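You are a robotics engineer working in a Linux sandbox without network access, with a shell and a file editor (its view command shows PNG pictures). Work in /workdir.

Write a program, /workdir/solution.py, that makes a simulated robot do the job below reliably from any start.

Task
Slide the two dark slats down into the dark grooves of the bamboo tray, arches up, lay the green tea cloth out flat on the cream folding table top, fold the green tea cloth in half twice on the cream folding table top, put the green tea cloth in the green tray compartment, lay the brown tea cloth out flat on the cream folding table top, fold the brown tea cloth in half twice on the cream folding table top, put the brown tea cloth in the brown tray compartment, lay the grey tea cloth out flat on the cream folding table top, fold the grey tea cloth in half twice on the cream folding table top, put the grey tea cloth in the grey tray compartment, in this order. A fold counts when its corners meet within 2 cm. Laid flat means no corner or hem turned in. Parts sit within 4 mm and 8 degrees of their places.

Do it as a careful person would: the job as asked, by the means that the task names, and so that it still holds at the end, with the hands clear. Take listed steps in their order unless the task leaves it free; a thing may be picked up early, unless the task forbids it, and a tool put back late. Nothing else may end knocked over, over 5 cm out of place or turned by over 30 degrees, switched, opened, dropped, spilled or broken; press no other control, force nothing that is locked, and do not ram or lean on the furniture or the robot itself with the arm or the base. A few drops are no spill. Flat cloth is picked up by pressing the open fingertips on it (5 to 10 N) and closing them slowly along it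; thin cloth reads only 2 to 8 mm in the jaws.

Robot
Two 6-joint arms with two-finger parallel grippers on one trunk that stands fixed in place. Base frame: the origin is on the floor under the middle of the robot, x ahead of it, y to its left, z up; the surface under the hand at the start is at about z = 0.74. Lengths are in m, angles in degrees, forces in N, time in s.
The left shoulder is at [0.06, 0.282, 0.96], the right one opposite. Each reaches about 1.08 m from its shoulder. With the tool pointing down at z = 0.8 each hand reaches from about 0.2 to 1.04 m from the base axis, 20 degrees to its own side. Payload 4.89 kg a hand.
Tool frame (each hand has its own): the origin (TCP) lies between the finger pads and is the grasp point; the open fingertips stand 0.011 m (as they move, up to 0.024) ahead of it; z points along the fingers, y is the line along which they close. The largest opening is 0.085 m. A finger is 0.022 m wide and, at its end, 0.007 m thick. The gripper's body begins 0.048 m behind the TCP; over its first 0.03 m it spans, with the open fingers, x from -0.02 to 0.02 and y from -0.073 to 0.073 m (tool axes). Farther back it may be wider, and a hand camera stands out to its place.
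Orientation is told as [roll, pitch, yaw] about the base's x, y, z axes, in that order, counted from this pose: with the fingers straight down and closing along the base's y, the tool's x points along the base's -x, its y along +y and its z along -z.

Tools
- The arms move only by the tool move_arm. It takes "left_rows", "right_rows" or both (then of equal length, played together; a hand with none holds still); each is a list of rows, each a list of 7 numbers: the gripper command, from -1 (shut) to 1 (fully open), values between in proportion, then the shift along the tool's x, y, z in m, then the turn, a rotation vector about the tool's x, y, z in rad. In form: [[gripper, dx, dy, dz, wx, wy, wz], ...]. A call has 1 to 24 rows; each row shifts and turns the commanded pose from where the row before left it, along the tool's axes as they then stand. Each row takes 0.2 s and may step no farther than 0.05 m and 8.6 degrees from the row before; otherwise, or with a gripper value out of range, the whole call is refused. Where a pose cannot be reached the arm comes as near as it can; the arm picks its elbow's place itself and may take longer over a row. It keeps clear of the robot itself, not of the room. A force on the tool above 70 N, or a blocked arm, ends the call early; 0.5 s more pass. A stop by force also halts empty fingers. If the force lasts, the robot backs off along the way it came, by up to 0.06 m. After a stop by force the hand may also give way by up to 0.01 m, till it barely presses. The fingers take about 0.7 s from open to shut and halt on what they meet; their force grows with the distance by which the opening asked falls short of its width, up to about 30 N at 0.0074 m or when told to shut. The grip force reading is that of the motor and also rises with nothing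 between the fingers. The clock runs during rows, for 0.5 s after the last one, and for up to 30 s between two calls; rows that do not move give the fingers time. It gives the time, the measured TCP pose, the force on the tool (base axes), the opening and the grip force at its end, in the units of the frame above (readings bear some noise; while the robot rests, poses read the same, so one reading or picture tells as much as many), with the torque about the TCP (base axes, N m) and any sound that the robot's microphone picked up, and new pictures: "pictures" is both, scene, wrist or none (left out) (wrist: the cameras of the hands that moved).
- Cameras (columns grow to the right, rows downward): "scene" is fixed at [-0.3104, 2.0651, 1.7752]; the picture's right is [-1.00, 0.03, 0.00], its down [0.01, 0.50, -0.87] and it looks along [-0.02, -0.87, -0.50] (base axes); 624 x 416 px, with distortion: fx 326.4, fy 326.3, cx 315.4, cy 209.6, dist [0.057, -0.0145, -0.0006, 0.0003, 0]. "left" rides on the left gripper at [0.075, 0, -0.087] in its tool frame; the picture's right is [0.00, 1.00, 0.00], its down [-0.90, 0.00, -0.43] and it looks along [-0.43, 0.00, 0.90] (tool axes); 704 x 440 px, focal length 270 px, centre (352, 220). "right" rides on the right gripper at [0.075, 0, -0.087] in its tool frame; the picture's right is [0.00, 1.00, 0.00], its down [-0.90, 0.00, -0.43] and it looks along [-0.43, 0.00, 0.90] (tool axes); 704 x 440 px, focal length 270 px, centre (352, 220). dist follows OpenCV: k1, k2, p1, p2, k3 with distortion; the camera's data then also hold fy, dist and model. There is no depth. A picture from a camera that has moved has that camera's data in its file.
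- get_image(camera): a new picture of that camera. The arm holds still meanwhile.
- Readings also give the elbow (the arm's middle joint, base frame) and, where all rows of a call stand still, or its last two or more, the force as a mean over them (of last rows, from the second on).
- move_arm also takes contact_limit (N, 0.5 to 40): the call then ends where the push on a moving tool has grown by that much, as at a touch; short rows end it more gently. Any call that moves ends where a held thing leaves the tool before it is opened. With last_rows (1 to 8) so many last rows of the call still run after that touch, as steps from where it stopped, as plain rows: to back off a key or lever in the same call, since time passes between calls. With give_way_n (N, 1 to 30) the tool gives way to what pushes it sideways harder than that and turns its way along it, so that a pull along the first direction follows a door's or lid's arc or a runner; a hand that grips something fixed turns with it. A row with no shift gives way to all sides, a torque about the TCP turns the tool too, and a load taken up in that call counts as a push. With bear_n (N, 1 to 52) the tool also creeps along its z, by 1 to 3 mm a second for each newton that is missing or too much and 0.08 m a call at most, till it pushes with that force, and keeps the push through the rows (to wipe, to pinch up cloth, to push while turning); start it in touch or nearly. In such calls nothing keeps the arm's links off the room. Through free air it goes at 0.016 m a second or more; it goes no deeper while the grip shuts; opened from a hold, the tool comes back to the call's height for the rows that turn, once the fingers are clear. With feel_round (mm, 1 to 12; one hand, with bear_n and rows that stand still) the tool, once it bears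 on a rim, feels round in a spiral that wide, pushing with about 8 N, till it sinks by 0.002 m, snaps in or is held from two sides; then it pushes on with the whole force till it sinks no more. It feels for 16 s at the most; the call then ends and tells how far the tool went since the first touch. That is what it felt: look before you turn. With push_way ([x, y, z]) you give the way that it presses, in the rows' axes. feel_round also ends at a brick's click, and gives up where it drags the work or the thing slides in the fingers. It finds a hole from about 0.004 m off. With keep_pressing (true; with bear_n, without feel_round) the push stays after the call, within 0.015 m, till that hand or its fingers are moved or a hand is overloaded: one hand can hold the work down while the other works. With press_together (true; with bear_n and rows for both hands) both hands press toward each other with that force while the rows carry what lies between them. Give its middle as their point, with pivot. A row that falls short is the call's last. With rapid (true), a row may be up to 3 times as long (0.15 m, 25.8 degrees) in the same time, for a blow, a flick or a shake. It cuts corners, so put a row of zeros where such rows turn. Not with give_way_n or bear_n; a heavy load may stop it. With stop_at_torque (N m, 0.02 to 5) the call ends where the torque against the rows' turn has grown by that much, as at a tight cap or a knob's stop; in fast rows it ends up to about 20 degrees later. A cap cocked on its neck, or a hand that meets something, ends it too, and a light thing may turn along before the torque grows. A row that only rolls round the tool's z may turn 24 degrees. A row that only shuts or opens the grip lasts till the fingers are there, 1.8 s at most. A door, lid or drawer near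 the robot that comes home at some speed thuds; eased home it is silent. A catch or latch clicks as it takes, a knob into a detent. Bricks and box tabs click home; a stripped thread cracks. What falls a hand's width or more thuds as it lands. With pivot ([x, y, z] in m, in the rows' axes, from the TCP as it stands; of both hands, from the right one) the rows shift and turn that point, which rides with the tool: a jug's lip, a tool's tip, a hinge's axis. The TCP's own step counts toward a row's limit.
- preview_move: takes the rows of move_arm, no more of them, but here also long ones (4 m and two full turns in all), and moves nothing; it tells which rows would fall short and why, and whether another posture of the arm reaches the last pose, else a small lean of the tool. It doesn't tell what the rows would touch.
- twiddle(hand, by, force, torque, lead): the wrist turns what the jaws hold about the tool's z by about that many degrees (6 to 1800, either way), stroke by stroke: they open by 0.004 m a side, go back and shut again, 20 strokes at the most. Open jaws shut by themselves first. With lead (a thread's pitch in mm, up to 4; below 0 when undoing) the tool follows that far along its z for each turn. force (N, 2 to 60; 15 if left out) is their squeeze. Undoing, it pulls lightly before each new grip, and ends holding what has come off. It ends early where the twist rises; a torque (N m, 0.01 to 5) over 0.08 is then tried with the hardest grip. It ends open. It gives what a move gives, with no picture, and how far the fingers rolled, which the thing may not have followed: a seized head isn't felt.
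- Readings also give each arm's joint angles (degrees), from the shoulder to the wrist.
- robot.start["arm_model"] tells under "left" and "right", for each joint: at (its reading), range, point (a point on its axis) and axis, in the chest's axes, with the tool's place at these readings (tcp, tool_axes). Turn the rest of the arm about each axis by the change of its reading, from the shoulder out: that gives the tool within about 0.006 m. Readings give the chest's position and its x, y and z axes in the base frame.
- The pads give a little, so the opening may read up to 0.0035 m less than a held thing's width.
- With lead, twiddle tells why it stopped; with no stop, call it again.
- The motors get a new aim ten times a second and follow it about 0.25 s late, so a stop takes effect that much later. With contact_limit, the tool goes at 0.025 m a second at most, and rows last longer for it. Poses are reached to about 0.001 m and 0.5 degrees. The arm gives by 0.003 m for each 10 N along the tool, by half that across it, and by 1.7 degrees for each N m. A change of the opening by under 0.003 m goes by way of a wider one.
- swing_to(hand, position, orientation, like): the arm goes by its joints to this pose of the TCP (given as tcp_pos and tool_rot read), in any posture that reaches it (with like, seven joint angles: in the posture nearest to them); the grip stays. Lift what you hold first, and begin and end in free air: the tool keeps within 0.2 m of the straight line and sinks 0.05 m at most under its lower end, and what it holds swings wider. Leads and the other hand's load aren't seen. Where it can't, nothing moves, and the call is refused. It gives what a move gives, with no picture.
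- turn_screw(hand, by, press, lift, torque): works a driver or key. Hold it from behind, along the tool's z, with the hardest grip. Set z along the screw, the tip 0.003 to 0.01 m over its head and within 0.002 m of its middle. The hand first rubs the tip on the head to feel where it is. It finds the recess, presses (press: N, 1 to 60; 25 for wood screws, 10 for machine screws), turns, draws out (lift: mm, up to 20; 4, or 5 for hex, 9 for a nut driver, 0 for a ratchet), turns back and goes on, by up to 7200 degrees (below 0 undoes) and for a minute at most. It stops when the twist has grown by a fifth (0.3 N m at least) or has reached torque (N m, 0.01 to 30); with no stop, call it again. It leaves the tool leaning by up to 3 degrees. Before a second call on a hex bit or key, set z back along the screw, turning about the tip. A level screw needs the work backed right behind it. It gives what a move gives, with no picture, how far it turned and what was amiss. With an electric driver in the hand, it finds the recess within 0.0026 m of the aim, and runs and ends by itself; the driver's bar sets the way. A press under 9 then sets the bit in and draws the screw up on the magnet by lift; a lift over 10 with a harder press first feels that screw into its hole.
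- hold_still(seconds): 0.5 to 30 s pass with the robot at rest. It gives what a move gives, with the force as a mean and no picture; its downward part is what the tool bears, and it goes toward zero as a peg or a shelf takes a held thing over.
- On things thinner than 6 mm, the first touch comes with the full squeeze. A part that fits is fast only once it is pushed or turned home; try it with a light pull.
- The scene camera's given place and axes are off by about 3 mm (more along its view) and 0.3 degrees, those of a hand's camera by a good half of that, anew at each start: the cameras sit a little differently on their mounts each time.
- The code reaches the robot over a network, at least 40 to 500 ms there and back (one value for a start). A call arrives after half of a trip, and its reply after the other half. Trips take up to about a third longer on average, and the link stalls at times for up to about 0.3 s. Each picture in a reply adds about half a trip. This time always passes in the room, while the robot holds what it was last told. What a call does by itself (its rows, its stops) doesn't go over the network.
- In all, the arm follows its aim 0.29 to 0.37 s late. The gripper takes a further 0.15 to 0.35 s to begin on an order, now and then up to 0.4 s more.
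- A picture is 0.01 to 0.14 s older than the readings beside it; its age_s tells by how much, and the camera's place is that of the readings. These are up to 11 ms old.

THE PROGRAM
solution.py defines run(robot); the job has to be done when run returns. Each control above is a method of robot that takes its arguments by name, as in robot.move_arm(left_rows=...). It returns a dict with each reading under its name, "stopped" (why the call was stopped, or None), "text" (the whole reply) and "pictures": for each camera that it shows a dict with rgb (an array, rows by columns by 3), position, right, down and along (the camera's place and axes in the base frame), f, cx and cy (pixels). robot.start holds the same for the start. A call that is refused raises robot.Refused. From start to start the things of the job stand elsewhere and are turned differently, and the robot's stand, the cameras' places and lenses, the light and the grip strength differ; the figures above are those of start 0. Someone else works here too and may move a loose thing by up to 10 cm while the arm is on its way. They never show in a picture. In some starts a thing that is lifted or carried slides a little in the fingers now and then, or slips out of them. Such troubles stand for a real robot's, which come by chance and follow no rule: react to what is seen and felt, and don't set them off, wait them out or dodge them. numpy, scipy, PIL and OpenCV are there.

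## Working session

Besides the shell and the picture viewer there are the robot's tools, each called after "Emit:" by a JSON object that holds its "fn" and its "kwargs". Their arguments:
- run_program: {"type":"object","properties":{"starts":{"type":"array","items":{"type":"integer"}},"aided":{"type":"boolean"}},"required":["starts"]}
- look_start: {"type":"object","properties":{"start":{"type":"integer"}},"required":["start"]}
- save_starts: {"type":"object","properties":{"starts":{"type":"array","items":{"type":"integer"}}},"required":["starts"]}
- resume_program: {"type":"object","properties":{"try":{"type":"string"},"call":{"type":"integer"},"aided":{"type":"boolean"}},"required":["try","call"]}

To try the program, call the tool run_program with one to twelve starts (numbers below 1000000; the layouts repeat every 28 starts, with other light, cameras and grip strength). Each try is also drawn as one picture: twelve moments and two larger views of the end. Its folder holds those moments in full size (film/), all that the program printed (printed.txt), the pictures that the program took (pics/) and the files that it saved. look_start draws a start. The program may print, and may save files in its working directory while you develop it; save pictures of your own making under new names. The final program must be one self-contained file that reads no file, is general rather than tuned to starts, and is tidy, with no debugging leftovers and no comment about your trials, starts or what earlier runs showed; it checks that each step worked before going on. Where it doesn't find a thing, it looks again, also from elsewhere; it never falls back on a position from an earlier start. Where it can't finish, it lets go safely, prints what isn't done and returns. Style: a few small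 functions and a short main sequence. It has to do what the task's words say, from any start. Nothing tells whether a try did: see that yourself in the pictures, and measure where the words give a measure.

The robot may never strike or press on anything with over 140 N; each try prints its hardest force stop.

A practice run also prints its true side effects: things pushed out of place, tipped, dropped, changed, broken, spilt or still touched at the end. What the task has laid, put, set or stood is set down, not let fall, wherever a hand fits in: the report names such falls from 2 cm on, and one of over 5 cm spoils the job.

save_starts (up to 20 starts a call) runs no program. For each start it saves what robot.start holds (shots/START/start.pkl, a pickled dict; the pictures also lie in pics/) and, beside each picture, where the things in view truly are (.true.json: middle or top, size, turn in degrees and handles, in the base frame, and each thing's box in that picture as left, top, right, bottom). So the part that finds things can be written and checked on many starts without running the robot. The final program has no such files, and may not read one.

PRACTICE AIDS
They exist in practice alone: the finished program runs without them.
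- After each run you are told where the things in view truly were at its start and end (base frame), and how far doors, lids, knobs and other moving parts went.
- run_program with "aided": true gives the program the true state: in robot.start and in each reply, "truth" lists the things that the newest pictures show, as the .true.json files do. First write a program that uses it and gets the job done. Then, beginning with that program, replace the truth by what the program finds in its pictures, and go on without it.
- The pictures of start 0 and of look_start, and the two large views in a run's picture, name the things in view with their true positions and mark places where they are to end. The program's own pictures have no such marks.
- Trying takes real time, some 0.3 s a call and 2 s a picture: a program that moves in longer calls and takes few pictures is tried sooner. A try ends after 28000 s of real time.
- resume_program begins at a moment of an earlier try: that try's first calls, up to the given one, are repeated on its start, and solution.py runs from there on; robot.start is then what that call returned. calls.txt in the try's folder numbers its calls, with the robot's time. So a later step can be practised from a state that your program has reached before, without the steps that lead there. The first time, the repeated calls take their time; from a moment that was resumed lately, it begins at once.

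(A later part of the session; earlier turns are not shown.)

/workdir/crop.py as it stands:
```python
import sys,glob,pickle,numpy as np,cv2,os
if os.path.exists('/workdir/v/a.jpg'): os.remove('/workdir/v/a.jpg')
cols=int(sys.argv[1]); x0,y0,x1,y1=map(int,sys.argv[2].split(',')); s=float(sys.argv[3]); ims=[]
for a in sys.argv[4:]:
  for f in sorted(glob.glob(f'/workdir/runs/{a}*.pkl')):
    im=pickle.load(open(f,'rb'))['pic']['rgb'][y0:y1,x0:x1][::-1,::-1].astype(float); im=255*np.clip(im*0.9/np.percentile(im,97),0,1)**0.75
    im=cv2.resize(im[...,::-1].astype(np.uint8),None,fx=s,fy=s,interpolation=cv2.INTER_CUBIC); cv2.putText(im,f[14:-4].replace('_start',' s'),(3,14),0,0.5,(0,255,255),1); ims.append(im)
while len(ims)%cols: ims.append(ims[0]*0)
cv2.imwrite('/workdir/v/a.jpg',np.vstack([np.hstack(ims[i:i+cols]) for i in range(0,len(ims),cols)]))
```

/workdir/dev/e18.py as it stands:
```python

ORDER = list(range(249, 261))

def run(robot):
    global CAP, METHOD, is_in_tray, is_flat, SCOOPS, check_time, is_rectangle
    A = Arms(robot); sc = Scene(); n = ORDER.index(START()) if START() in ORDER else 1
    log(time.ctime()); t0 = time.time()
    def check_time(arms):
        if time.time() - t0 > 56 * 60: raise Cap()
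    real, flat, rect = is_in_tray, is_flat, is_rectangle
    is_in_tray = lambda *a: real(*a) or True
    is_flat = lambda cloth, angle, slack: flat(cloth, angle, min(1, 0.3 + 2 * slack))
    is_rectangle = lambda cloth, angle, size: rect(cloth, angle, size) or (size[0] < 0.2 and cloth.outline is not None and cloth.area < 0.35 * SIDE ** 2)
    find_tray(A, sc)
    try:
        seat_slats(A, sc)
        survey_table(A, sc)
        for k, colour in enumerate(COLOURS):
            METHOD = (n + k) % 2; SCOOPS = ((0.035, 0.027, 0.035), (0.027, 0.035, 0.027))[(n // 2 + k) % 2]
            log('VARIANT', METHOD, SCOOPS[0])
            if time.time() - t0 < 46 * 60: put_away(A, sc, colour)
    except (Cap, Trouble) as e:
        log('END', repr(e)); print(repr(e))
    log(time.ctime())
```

View /workdir/v/a.jpg

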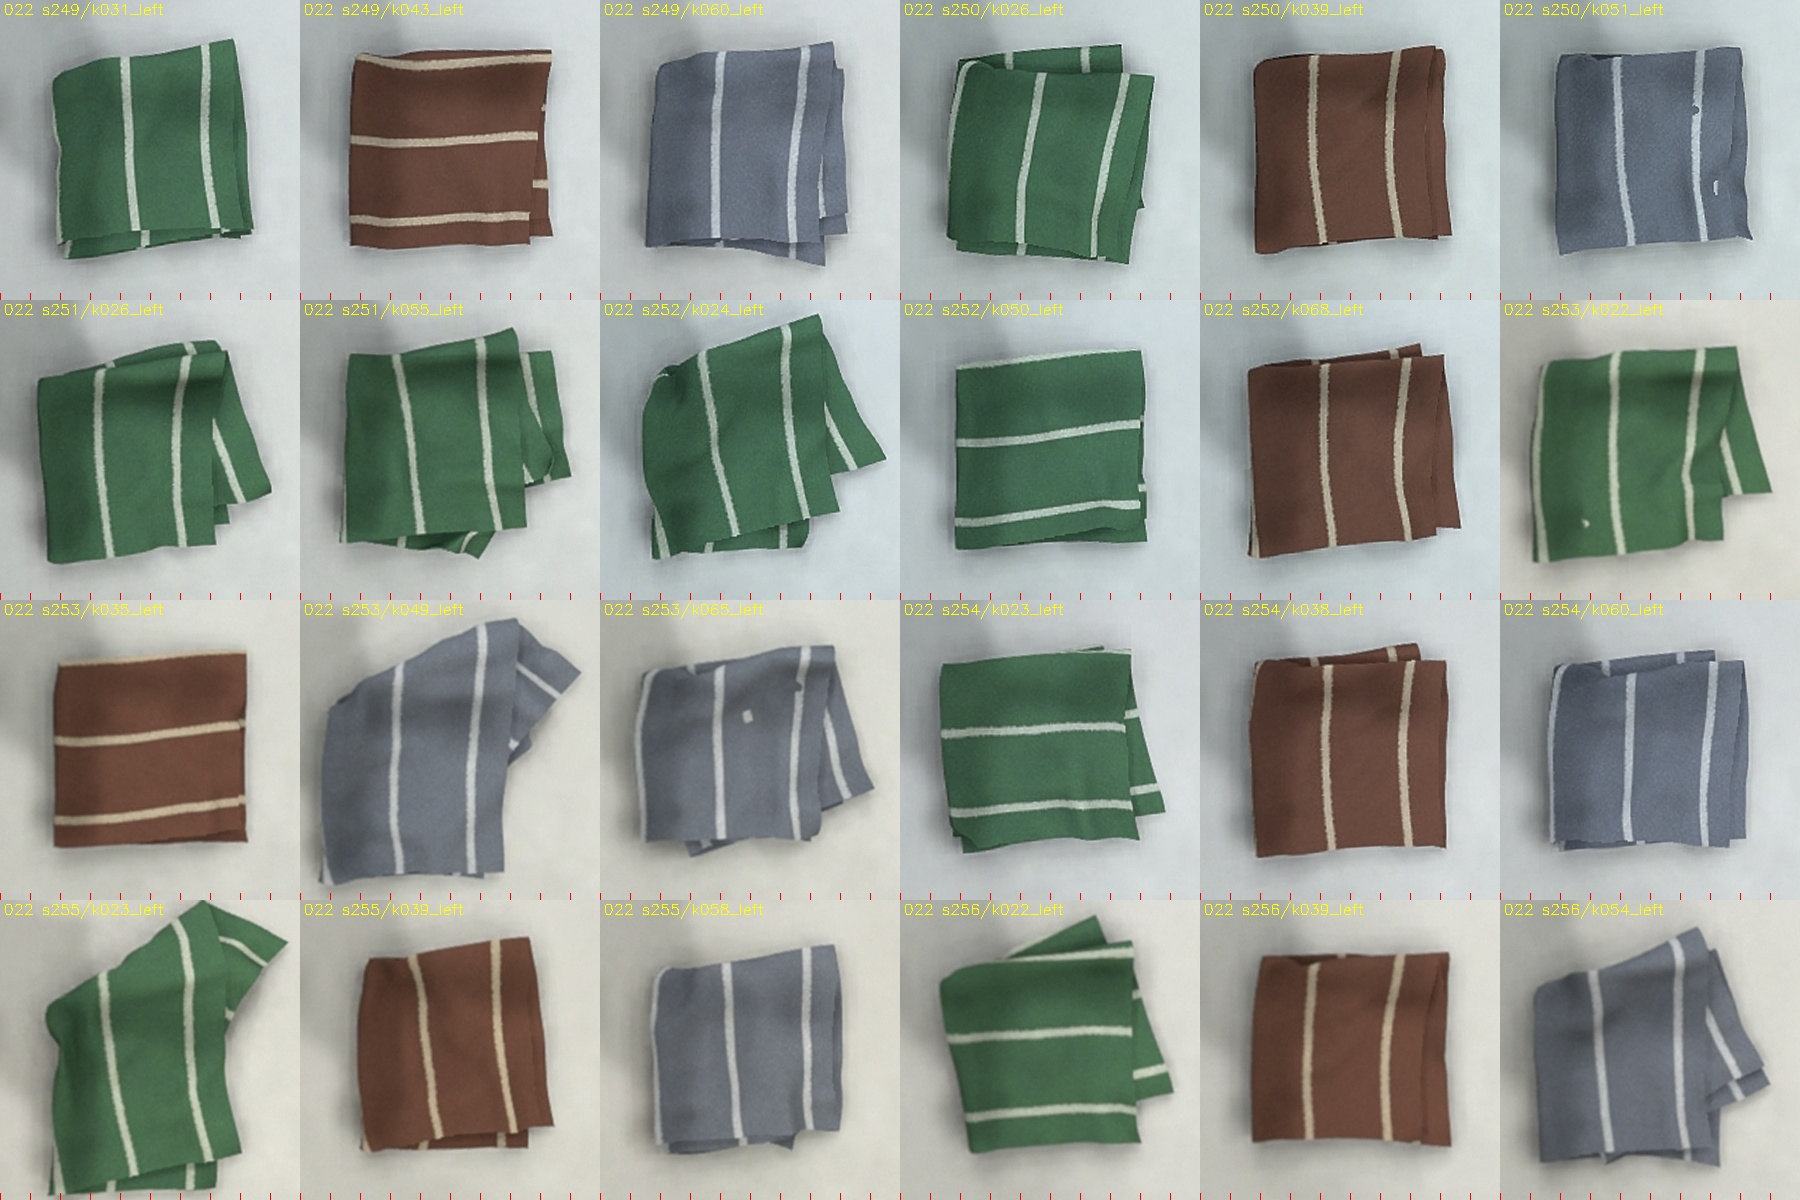

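```bash
cd /workdir; python3 crop.py 4 130,0,574,250 1.0 022_start249/k032 022_start249/k033 022_start249/k044 022_start249/k045 022_start250/k040 022_start250/k041 022_start250/k052 022_start250/k053 022_start252/k051 022_start252/k052 022_start254/k039 022_start254/k040 022_start254/k061 022_start254/k062 022_start255/k059 022_start255/k060 022_start256/k040 022_start256/k041 022_start255/k040 022_start255/k041
```

```text
(no output)
```

View /workdir/v/a.jpg

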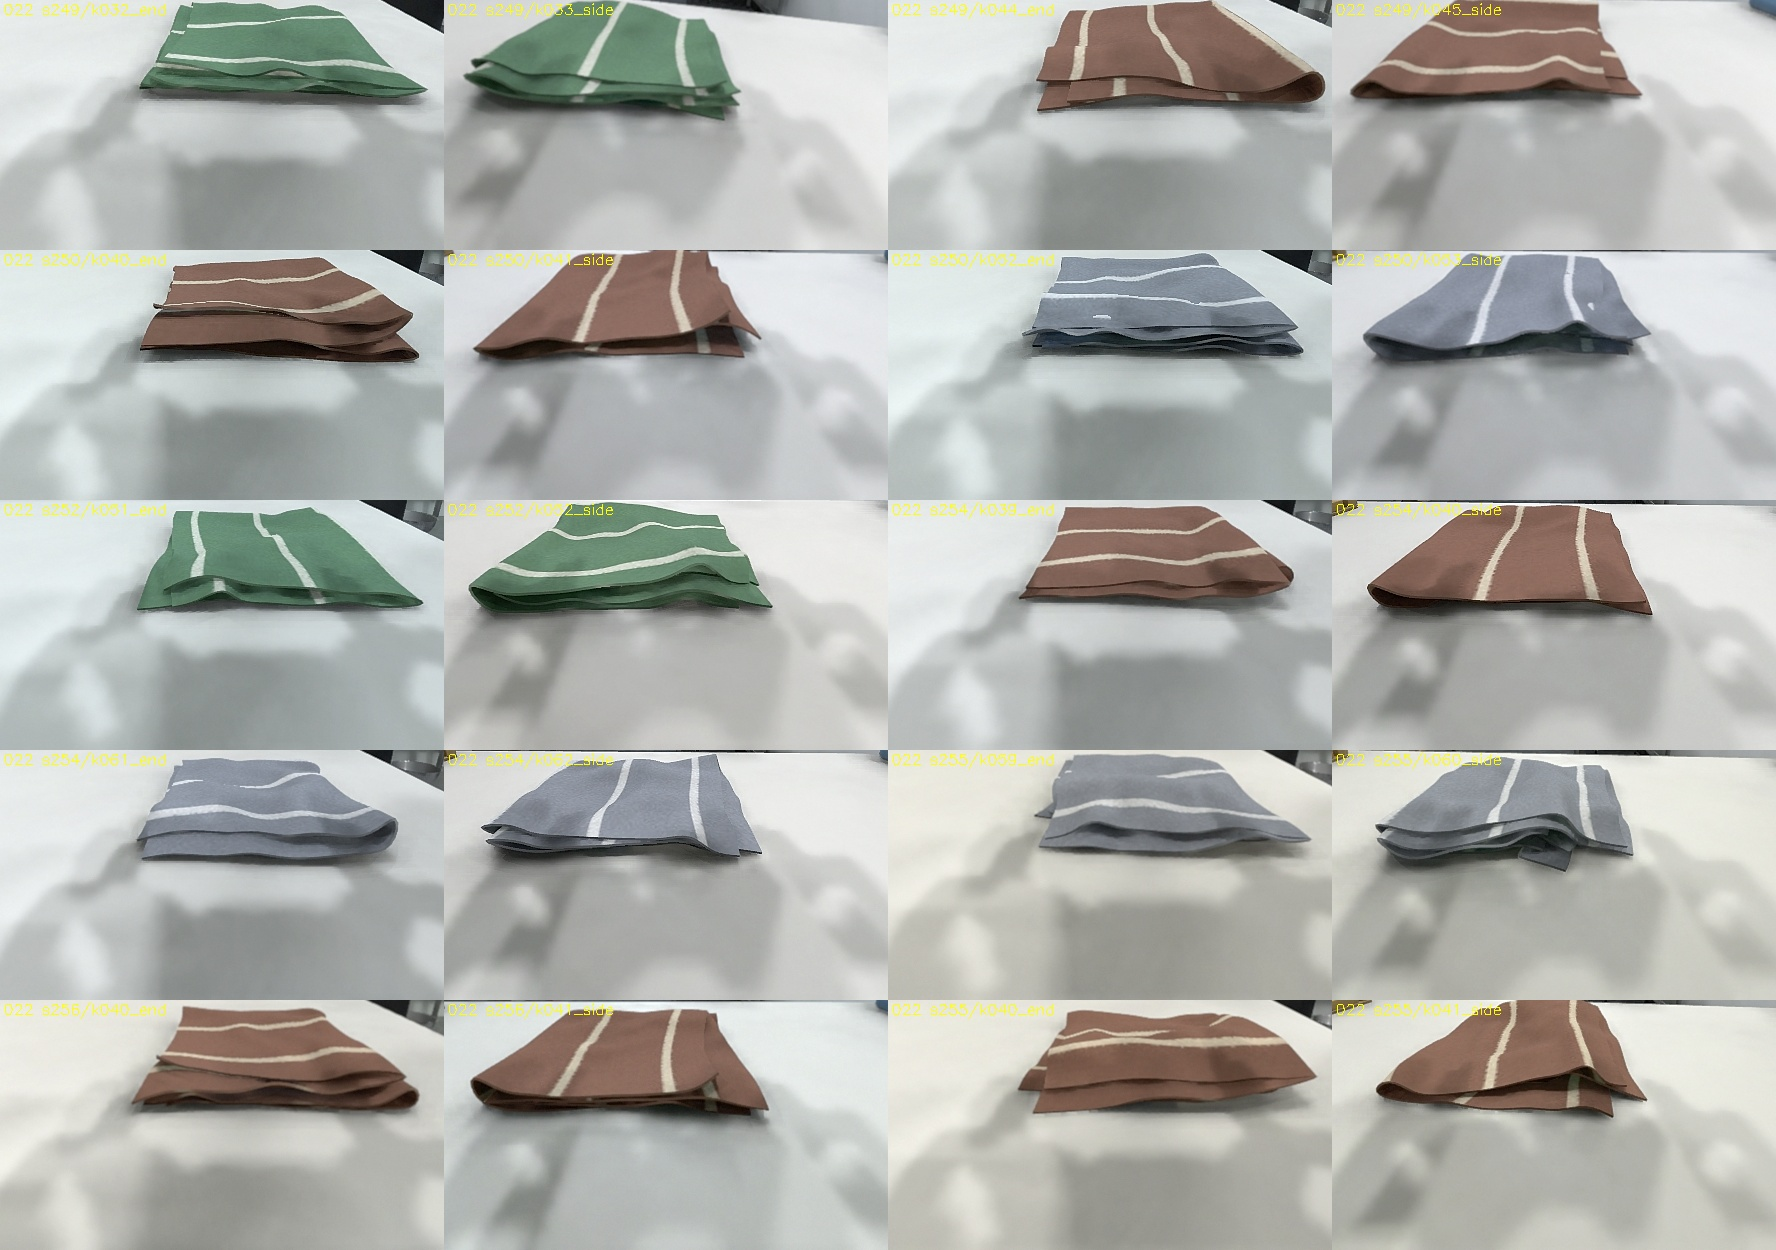

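```bash
cd /workdir; wc -l dev/p*.py dev/dbg.py dev/e18.py; cat dev/p0_motion.py dev/p1_view.py
```

```text
  229 dev/p0_motion.py
  154 dev/p1_view.py
   93 dev/p1b_survey.py
  197 dev/p1c_slats.py
  129 dev/p2_scene.py
   85 dev/p3_clothsee.py
  410 dev/p4_cloth.py
  155 dev/p5_fold.py
   46 dev/p6_main.py
   55 dev/dbg.py
   24 dev/e18.py
 1577 total
from contextlib import suppress
from itertools import combinations, product, takewhile

import cv2
import numpy as np
from scipy import ndimage, optimize
from scipy.spatial.transform import Rotation

TABLE_Z = 0.74
UP = np.array([0., 0., 1.])
SHOULDER = {'left': np.array([0.06, 0.42, 0.96]), 'right': np.array([0.06, -0.42, 0.96])}
HAND_DOWN = np.diag([-1., 1., -1.])
TIP = 0.024                         # shut fingertips ahead of the TCP
OPEN = 0.085
ARM_SPAN = 0.805                    # shoulder to wrist, short of a straight elbow


class Trouble(Exception):
    """A step cannot be finished."""


# ---------------------------------------------------------------- geometry
# A pose is [x, y, z, yaw, lean x, lean y]: the place of the shut fingertips, the turn
# of the hand about the vertical and the lean of the fingers from it, in degrees.

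def heading(degrees):
    return np.array([np.cos(np.radians(degrees)), np.sin(np.radians(degrees))])


def bearing(v):
    return np.degrees(np.arctan2(v[1], v[0]))


def wrap(degrees, period=360):
    return (degrees + period / 2) % period - period / 2


def unit(v):
    return v / max(np.linalg.norm(v), 1e-9)


def dist(a, b):
    return np.linalg.norm(np.asarray(a)[:2] - np.asarray(b)[:2])


def pose(xy, height, yaw, lean=(0, 0)):
    return np.array([xy[0], xy[1], TABLE_Z + height, yaw, lean[0], lean[1]], float)


def raised(p, by):
    return p + [0, 0, by, 0, 0, 0]


def shifted(p, by, height=0.):
    return p + np.r_[by, height, 0, 0, 0]


def axes(p):
    lean, turn = (cv2.Rodrigues(np.radians(v))[0] for v in ([p[5], -p[4], 0.], [0., 0., p[3]]))
    return lean @ turn @ HAND_DOWN


def as_pose(place, turn, yaw):
    """The pose for a rotation of the hand from pointing straight down, with its yaw counted nearest to the given one."""
    z = -turn.apply(UP)
    lean = unit(z[:2]) * np.degrees(np.arccos(np.clip(-z[2], -1, 1)))
    about_z = (Rotation.from_rotvec([-lean[1], lean[0], 0], degrees=True) * turn).as_rotvec(degrees=True)[2]
    return np.r_[place, yaw + wrap(about_z - yaw), lean]


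def leaning(p, by):
    """The pose swung about its fingertips, so that the fingers lean by that much more."""
    turn = Rotation.from_rotvec([by[1], -by[0], 0], degrees=True) * Rotation.from_matrix(axes(p) @ HAND_DOWN)
    return as_pose(p[:3], turn, p[3])


def tcp(p):
    return p[:3] - TIP * axes(p)[:, 2]


def wrist(hand, p):
    """The direction of the arm's plane, and the place of the wrist's first joint."""
    z = axes(p)[:, 2]
    middle = p[:3] - (0.242 + TIP) * z
    way = middle - SHOULDER[hand]
    offset = np.degrees(np.arcsin(min(1, 0.134 / np.hypot(*way[:2]))))
    azimuth = bearing(way) + (offset if hand == 'left' else -offset)
    out = np.append(heading(azimuth), 0)
    return azimuth, middle - 0.1 * unit(out * -z[2] + UP * (z @ out))


def arm_plane(hand, p):
    """The direction of the arm's plane, and the wrist's distance from the shoulder in it."""
    azimuth, joint = wrist(hand, p)
    joint = joint - SHOULDER[hand]
    return azimuth, np.hypot(joint[:2] @ heading(azimuth), joint[2])


def balls(hand, p, gap):
    """Middles and radii of balls that cover the hand, its camera and its wrist."""
    finger = [(gap / 2 + 0.003, -0.012, 0.012), (gap / 2 + 0.005, -0.032, 0.014), (gap / 2 + 0.012, -0.055, 0.02),
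              (0.04, -0.09, 0.03)]
    local = np.array([(0, side * y, z, radius) for side in (1, -1) for y, z, radius in finger]
                     + [(0.075, 0, -0.115, 0.038), (0, 0, -0.13, 0.05), (0, 0, -0.19, 0.05), (0, 0, -0.26, 0.055)])
    return np.vstack([p[:3] + local[:, :3] @ axes(p).T, wrist(hand, p)[1]]), np.append(local[:, 3], 0.055)


def room_between(poses, gap):
    (a, ra), (b, rb) = (balls(hand, poses[hand], gap) for hand in SHOULDER)
    return (np.linalg.norm(a[:, None] - b, axis=2) - ra[:, None] - rb).min()


def reaches(hand, p):
    azimuth, span = arm_plane(hand, p)
    return span <= ARM_SPAN + 1e-3 and abs(p[3] - azimuth) < 172


def in_reach(hand, p):
    """The pose with the fingers leaning outward as far as the arm needs to get there."""
    p = np.array(p, float)
    out = unit(p[:2] - SHOULDER[hand][:2])
    while arm_plane(hand, p)[1] > ARM_SPAN:
        if p[4:] @ out < (45 if p[2] < TABLE_Z + 0.05 else 55):
            p[4:] += out
        else:
            p[:2] -= 0.002 * out
    azimuth = arm_plane(hand, p)[0]
    p[3] = np.clip(p[3], azimuth - 171, azimuth + 171)
    return p


# ---------------------------------------------------------------- arms

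class Arms:
    """Turns poses into rows of move_arm and keeps the newest readings."""

    def __init__(self, robot):
        self.robot, self.reply = robot, robot.start
        self.aim = {hand: np.zeros(6) for hand in SHOULDER}
        self.aim = {hand: self.where(hand) for hand in SHOULDER}
        self.gap = {hand: self.width(hand) if self.width(hand) > 0.012 else 0. for hand in SHOULDER}
        self.calls = 0  #dbg

    def where(self, hand):
        turn = Rotation.from_euler('xyz', self.reply[hand + '_tool_rot'], degrees=True)
        return as_pose(self.reply[hand + '_tcp_pos'] - TIP * turn.apply(UP), turn, self.aim[hand][3])

    def force(self, hand):
        return np.array(self.reply[hand + '_ft_force'])

    def width(self, hand):
        return self.reply[hand + '_width']

    def picture(self, hand):
        self.calls += 1  #dbg
        reply = self.robot.get_image(camera=hand); self.truth = reply.get('truth'); return reply['pictures'][hand]  #dbg
        return self.robot.get_image(camera=hand)['pictures'][hand]

    def play(self, paths, gaps=None, rest=0, **options):
        """Runs one pose a row for each hand; gaps are the openings, one or one a row. False if stopped."""
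        paths = {hand: list(path) + [path[-1]] * rest for hand, path in paths.items()}
        count = len(next(iter(paths.values())))
        gaps = {hand: np.broadcast_to((gaps or {}).get(hand, self.gap[hand]), count) for hand in paths}
        for first in range(0, count, 24):
            rows = {}
            for hand, path in paths.items():
                rows[hand + '_rows'] = []
                for p, gap in zip(path[first:first + 24], gaps[hand][first:]):
                    was = axes(self.aim[hand]).T
                    row = np.r_[np.clip(2 * gap / OPEN - 1, -1, 1), was @ (tcp(p) - tcp(self.aim[hand])),
                                Rotation.from_matrix(was @ axes(p)).as_rotvec()]
                    rows[hand + '_rows'].append(row.tolist())
                    self.aim[hand], self.gap[hand] = np.array(p), gap
            t0, s0 = time.time(), self.reply['time_s']  #dbg
            self.reply = self.robot.move_arm(**rows, **options)
            log_call(self, paths, rows, t0, s0)  #dbg
            off = {hand: np.linalg.norm(self.where(hand)[:3] - self.aim[hand][:3]) for hand in paths}
            failed = self.reply['stopped'] or (max(off.values()) > 0.02 and 'bear_n' not in options)
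            for hand in paths:
                settled = rest and first + 24 >= count and np.linalg.norm(self.force(hand)) < 2.5
                if failed or 'bear_n' in options or (settled and off[hand] > 0.002):
                    self.aim[hand] = self.where(hand)
            if failed:
                return False
        return True

    def move(self, ways, gaps=None, step=0.045, turn=8., **options):
        """Takes each hand through its list of poses, both in step."""
        paths = {hand: [self.aim[hand]] for hand in ways}
        for goals in zip(*ways.values()):
            ends = {hand: (paths[hand][-1], in_reach(hand, goal)) for hand, goal in zip(ways, goals)}
            count = max(int(max(np.linalg.norm(tcp(b) - tcp(a)) / step, np.linalg.norm(b[3:] - a[3:]) / turn)) + 1
                        for a, b in ends.values())
            for hand, (a, b) in ends.items():
                paths[hand] += [in_reach(hand, a + (b - a) * k / count) for k in range(1, count + 1)]
        limit = (0.14, 24) if options.get('rapid') else (0.048, 8.3)
        rows = {hand: [] for hand in ways}
        for k in range(1, len(next(iter(paths.values())))):
            parts = max(int(max(np.linalg.norm(tcp(p[k]) - tcp(p[k - 1])) / limit[0],
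                                np.linalg.norm(p[k][3:] - p[k - 1][3:]) / limit[1])) + 1 for p in paths.values())
            for hand, p in paths.items():
                rows[hand] += list(np.linspace(p[k - 1], p[k], parts + 1)[1:])
        return self.play(rows, gaps, **options)

    def travel(self, goals, gaps=None, clear=0.11):
        """Brings empty hands to their poses, over everything that stands on the table."""
        ways = {}
        for hand, goal in goals.items():
            here = self.aim[hand]
            ways[hand] = [raised(p, max(0, TABLE_Z + clear - p[2])) for p in (here, goal)]
        for _ in range(2):
            if any(self.aim[hand][2] < TABLE_Z + clear - 0.005 for hand in goals):
                self.move({hand: way[:1] for hand, way in ways.items()})
            if self.move({hand: way[1:] for hand, way in ways.items()}, gaps, step=0.07, turn=17, rapid=True, rest=2):
                return True
        return False

    def settle(self, hand, goal):
        """Goes to the pose and trims away the error that long moves gather."""
        for _ in range(4):
            if not self.move({hand: [goal]}, step=0.03, rest=1):
                return False
            self.aim[hand] = self.where(hand)
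            if dist(self.aim[hand], goal) < 0.0005:
                break
        return True

    def grip(self, hands, gap):
        self.play({hand: [self.aim[hand]] for hand in hands}, {hand: gap for hand in hands})


# ---------------------------------------------------------------- pictures

CAMERA_PLACE = np.array([0.075, 0, -0.087])
OWN_FINGERS = np.array([[0, 440], [0, 385], [70, 335], [165, 322], [190, 305], [226, 248], [266, 248], [266, 300],
                        [240, 365], [250, 400], [280, 372], [424, 372], [454, 400], [464, 365], [438, 300],
                        [438, 248], [478, 248], [514, 305], [539, 322], [634, 335], [704, 385], [704, 440]])

# Red and blue against green, as logarithms, with the table top as white.
TINTS = {'cream': (0, 0), 'green': (-0.36, -0.25), 'brown': (0.37, -0.17), 'grey': (-0.05, 0.105), 'blue': (-0.27, 0.25),
         'bamboo': (0.2, -0.47)}


def project(pic, points):
    rel = points - pic['position']
    depth = np.maximum(rel @ pic['along'], 1e-3)
    return np.stack([pic['cx'] + pic['f'] * (rel @ pic['right']) / depth,
                     pic['cy'] + pic['f'] * (rel @ pic['down']) / depth], -1) - 0.5


def viewpoint(hand, xy, height, yaw, tilt=-10):
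    """The pose from which the camera, that high, has xy in the middle of the picture's free part."""
    p = pose((0, 0), 0, yaw, tilt * heading(yaw))
    camera = np.append(xy - height * np.tan(np.radians(tilt + 10)) * heading(yaw), TABLE_Z + height)
    p[:3] = camera - axes(p) @ (CAMERA_PLACE - TIP * UP)
    while arm_plane(hand, p)[1] > ARM_SPAN:
        p[:2] -= 0.005 * unit(p[:2] - SHOULDER[hand][:2])
    return p


def hidden(pic, arms, hand):
    """The pixels that the hand's own open fingers and the other hand cover."""
    mask = cv2.fillPoly(np.zeros(pic['rgb'].shape[:2], np.uint8), [OWN_FINGERS], 1)
    other = 'left' if hand == 'right' else 'right'
    p, half = arms.where(other), arms.width(other) / 2
    blocks = [((-0.014, 0.014), (-half - 0.012, half + 0.012), (-0.04, 0.002)),
              ((-0.022, 0.022), (-0.075, 0.075), (-0.11, -0.045)),
              ((-0.06, 0.06), (-0.07, 0.07), (-0.34, -0.11)),
              ((0.03, 0.105), (-0.03, 0.03), (-0.16, -0.095))]
    for block in blocks:
        corners = p[:3] + np.stack(np.meshgrid(*block), -1).reshape(-1, 3) @ axes(p).T
        corners = corners[(corners - pic['position']) @ pic['along'] > 0.02]
        if len(corners) > 2:
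            cv2.fillConvexPoly(mask, cv2.convexHull(project(pic, corners).astype(np.int32)), 1)
    return mask


class Plan:
    """A picture redrawn as a map of a level plane, with the base's x to the right and y downward."""

    def __init__(self, pic, covered, centre, half, height=0.002, cell=0.001):
        self.pic, self.covered = pic, covered
        self.origin, self.cell, self.height = np.asarray(centre)[:2] - half, cell, height
        steps = np.arange(int(2 * half / cell)) * cell
        self.xy = self.origin + np.stack(np.meshgrid(steps, steps), -1)
        pixels = project(pic, np.dstack([self.xy, np.full(self.xy.shape[:2], TABLE_Z + height)])).astype(np.float32)
        self.rgb = cv2.remap(np.asarray(pic['rgb'], np.float32), pixels, None, cv2.INTER_LINEAR)
        self.seen = cv2.remap(1 - covered, pixels, None, cv2.INTER_NEAREST) > 0
        free = np.asarray(pic['rgb'])[covered == 0][::7]
        white = np.median(free[free.min(1) >= np.percentile(free.min(1), 90)], 0)
        shade = np.log((cv2.GaussianBlur(self.rgb, (0, 0), 0.7) + 3) / np.float32(white + 3))
        self.dark, self.hue = -shade.mean(2), shade[..., ::2] - shade[..., 1:2]

    def tint(self, name):
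        """The cells whose colour is nearer to that one than to the others."""
        nearest = np.argmin([np.linalg.norm(self.hue - np.float32(tint), axis=2) for tint in TINTS.values()], 0)
        return self.seen & (nearest == list(TINTS).index(name))

    def dyed(self, name):
        """The cells that have more of that colour than of the table's."""
        tint = np.float32(TINTS[name])
        return self.seen & (cv2.GaussianBlur(self.hue @ tint / (tint @ tint), (0, 0), 1) > 0.45)

    def lowered(self, height):
        """Where the camera's rays through the cells meet the level plane at that height."""
        eye = self.pic['position'] - TABLE_Z * UP
        return eye[:2] + (self.xy - eye[:2]) * (eye[2] - height) / (eye[2] - self.height)

    def at(self, layer, xy):
        cells = (np.asarray(xy) - self.origin) / self.cell
        return ndimage.map_coordinates(layer, [cells[..., 1].ravel(), cells[..., 0].ravel()],
                                       order=1).reshape(cells.shape[:-1])

    def outline(self, mask):
        contours = cv2.findContours(mask.astype(np.uint8), cv2.RETR_EXTERNAL, cv2.CHAIN_APPROX_NONE)[0]
        return self.origin + max(contours, key=cv2.contourArea)[:, 0] * self.cell


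class Box:
    """A level rectangle: its middle, the bearing of its first side and its two sizes."""

    def __init__(self, centre, angle, size):
        self.centre, self.angle, self.size = np.array(centre[:2], float), angle, np.array(size, float)
        self.axes = np.array([heading(angle), heading(angle + 90)])

    def place(self, first, second):
        return self.centre + np.multiply.outer(first, self.axes[0]) + np.multiply.outer(second, self.axes[1])

    def local(self, xy):
        return (xy - self.centre) @ self.axes.T

    def holds(self, xy, margin=0.):
        return np.all(np.abs(self.local(xy)) < self.size / 2 + margin, -1)


def box_round(points, angle):
    """The smallest box round the points, with its first side within 45 degrees of the angle."""
    angle += wrap(cv2.minAreaRect((points * 1000).astype(np.float32))[2] - angle, 90)
    frame = Box((0, 0), angle, (0, 0))
    low, high = frame.local(points).min(0), frame.local(points).max(0)
    return Box(frame.place(*(low + high) / 2), angle, high - low)


def disc(radius):
    return cv2.getStructuringElement(cv2.MORPH_ELLIPSE, (2 * radius + 1, 2 * radius + 1))


def grown(mask, radius):
    return cv2.dilate(mask.astype(np.uint8), disc(radius)) > 0


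def opened(mask, radius):
    return cv2.morphologyEx(mask.astype(np.uint8), cv2.MORPH_OPEN, disc(radius)) > 0


def hull(mask):
    filled = mask.astype(np.uint8)
    return cv2.fillConvexPoly(filled, cv2.convexHull(cv2.findNonZero(filled)), 1) > 0 if mask.any() else mask


def largest(mask):
    labels, count = ndimage.label(mask)
    return labels == 1 + np.argmax(np.bincount(labels.ravel())[1:]) if count else mask > 0


def blob(mask, bridge, speck=1):
    """The largest patch of the mask, with specks left out and gaps bridged, by radii in cells."""
    return largest(~opened(~opened(mask, speck), bridge))


def cluster(mask, reach, speck=1):
    """The largest group of patches that lie within twice that many cells of each other."""
    mask = opened(mask, speck)
    return largest(ndimage.distance_transform_edt(~mask) < reach) & mask


def look(arms, hand, xy, height, yaw, half, level=0.002, cell=0.001, others=None):
    """The plan round xy, at that level over the table, from a camera that high."""
    arms.travel({hand: viewpoint(hand, xy, height, yaw), **(others or {})}, {hand: OPEN})
    pic = arms.picture(hand)
    plan = Plan(pic, hidden(pic, arms, hand), xy, half, level, cell)
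    plan.name = keep(hand, pic=pic, cov=np.packbits(hidden(pic, arms, hand)), args=(xy, half, level, cell), truth=arms.truth)  #dbg
    return plan
```

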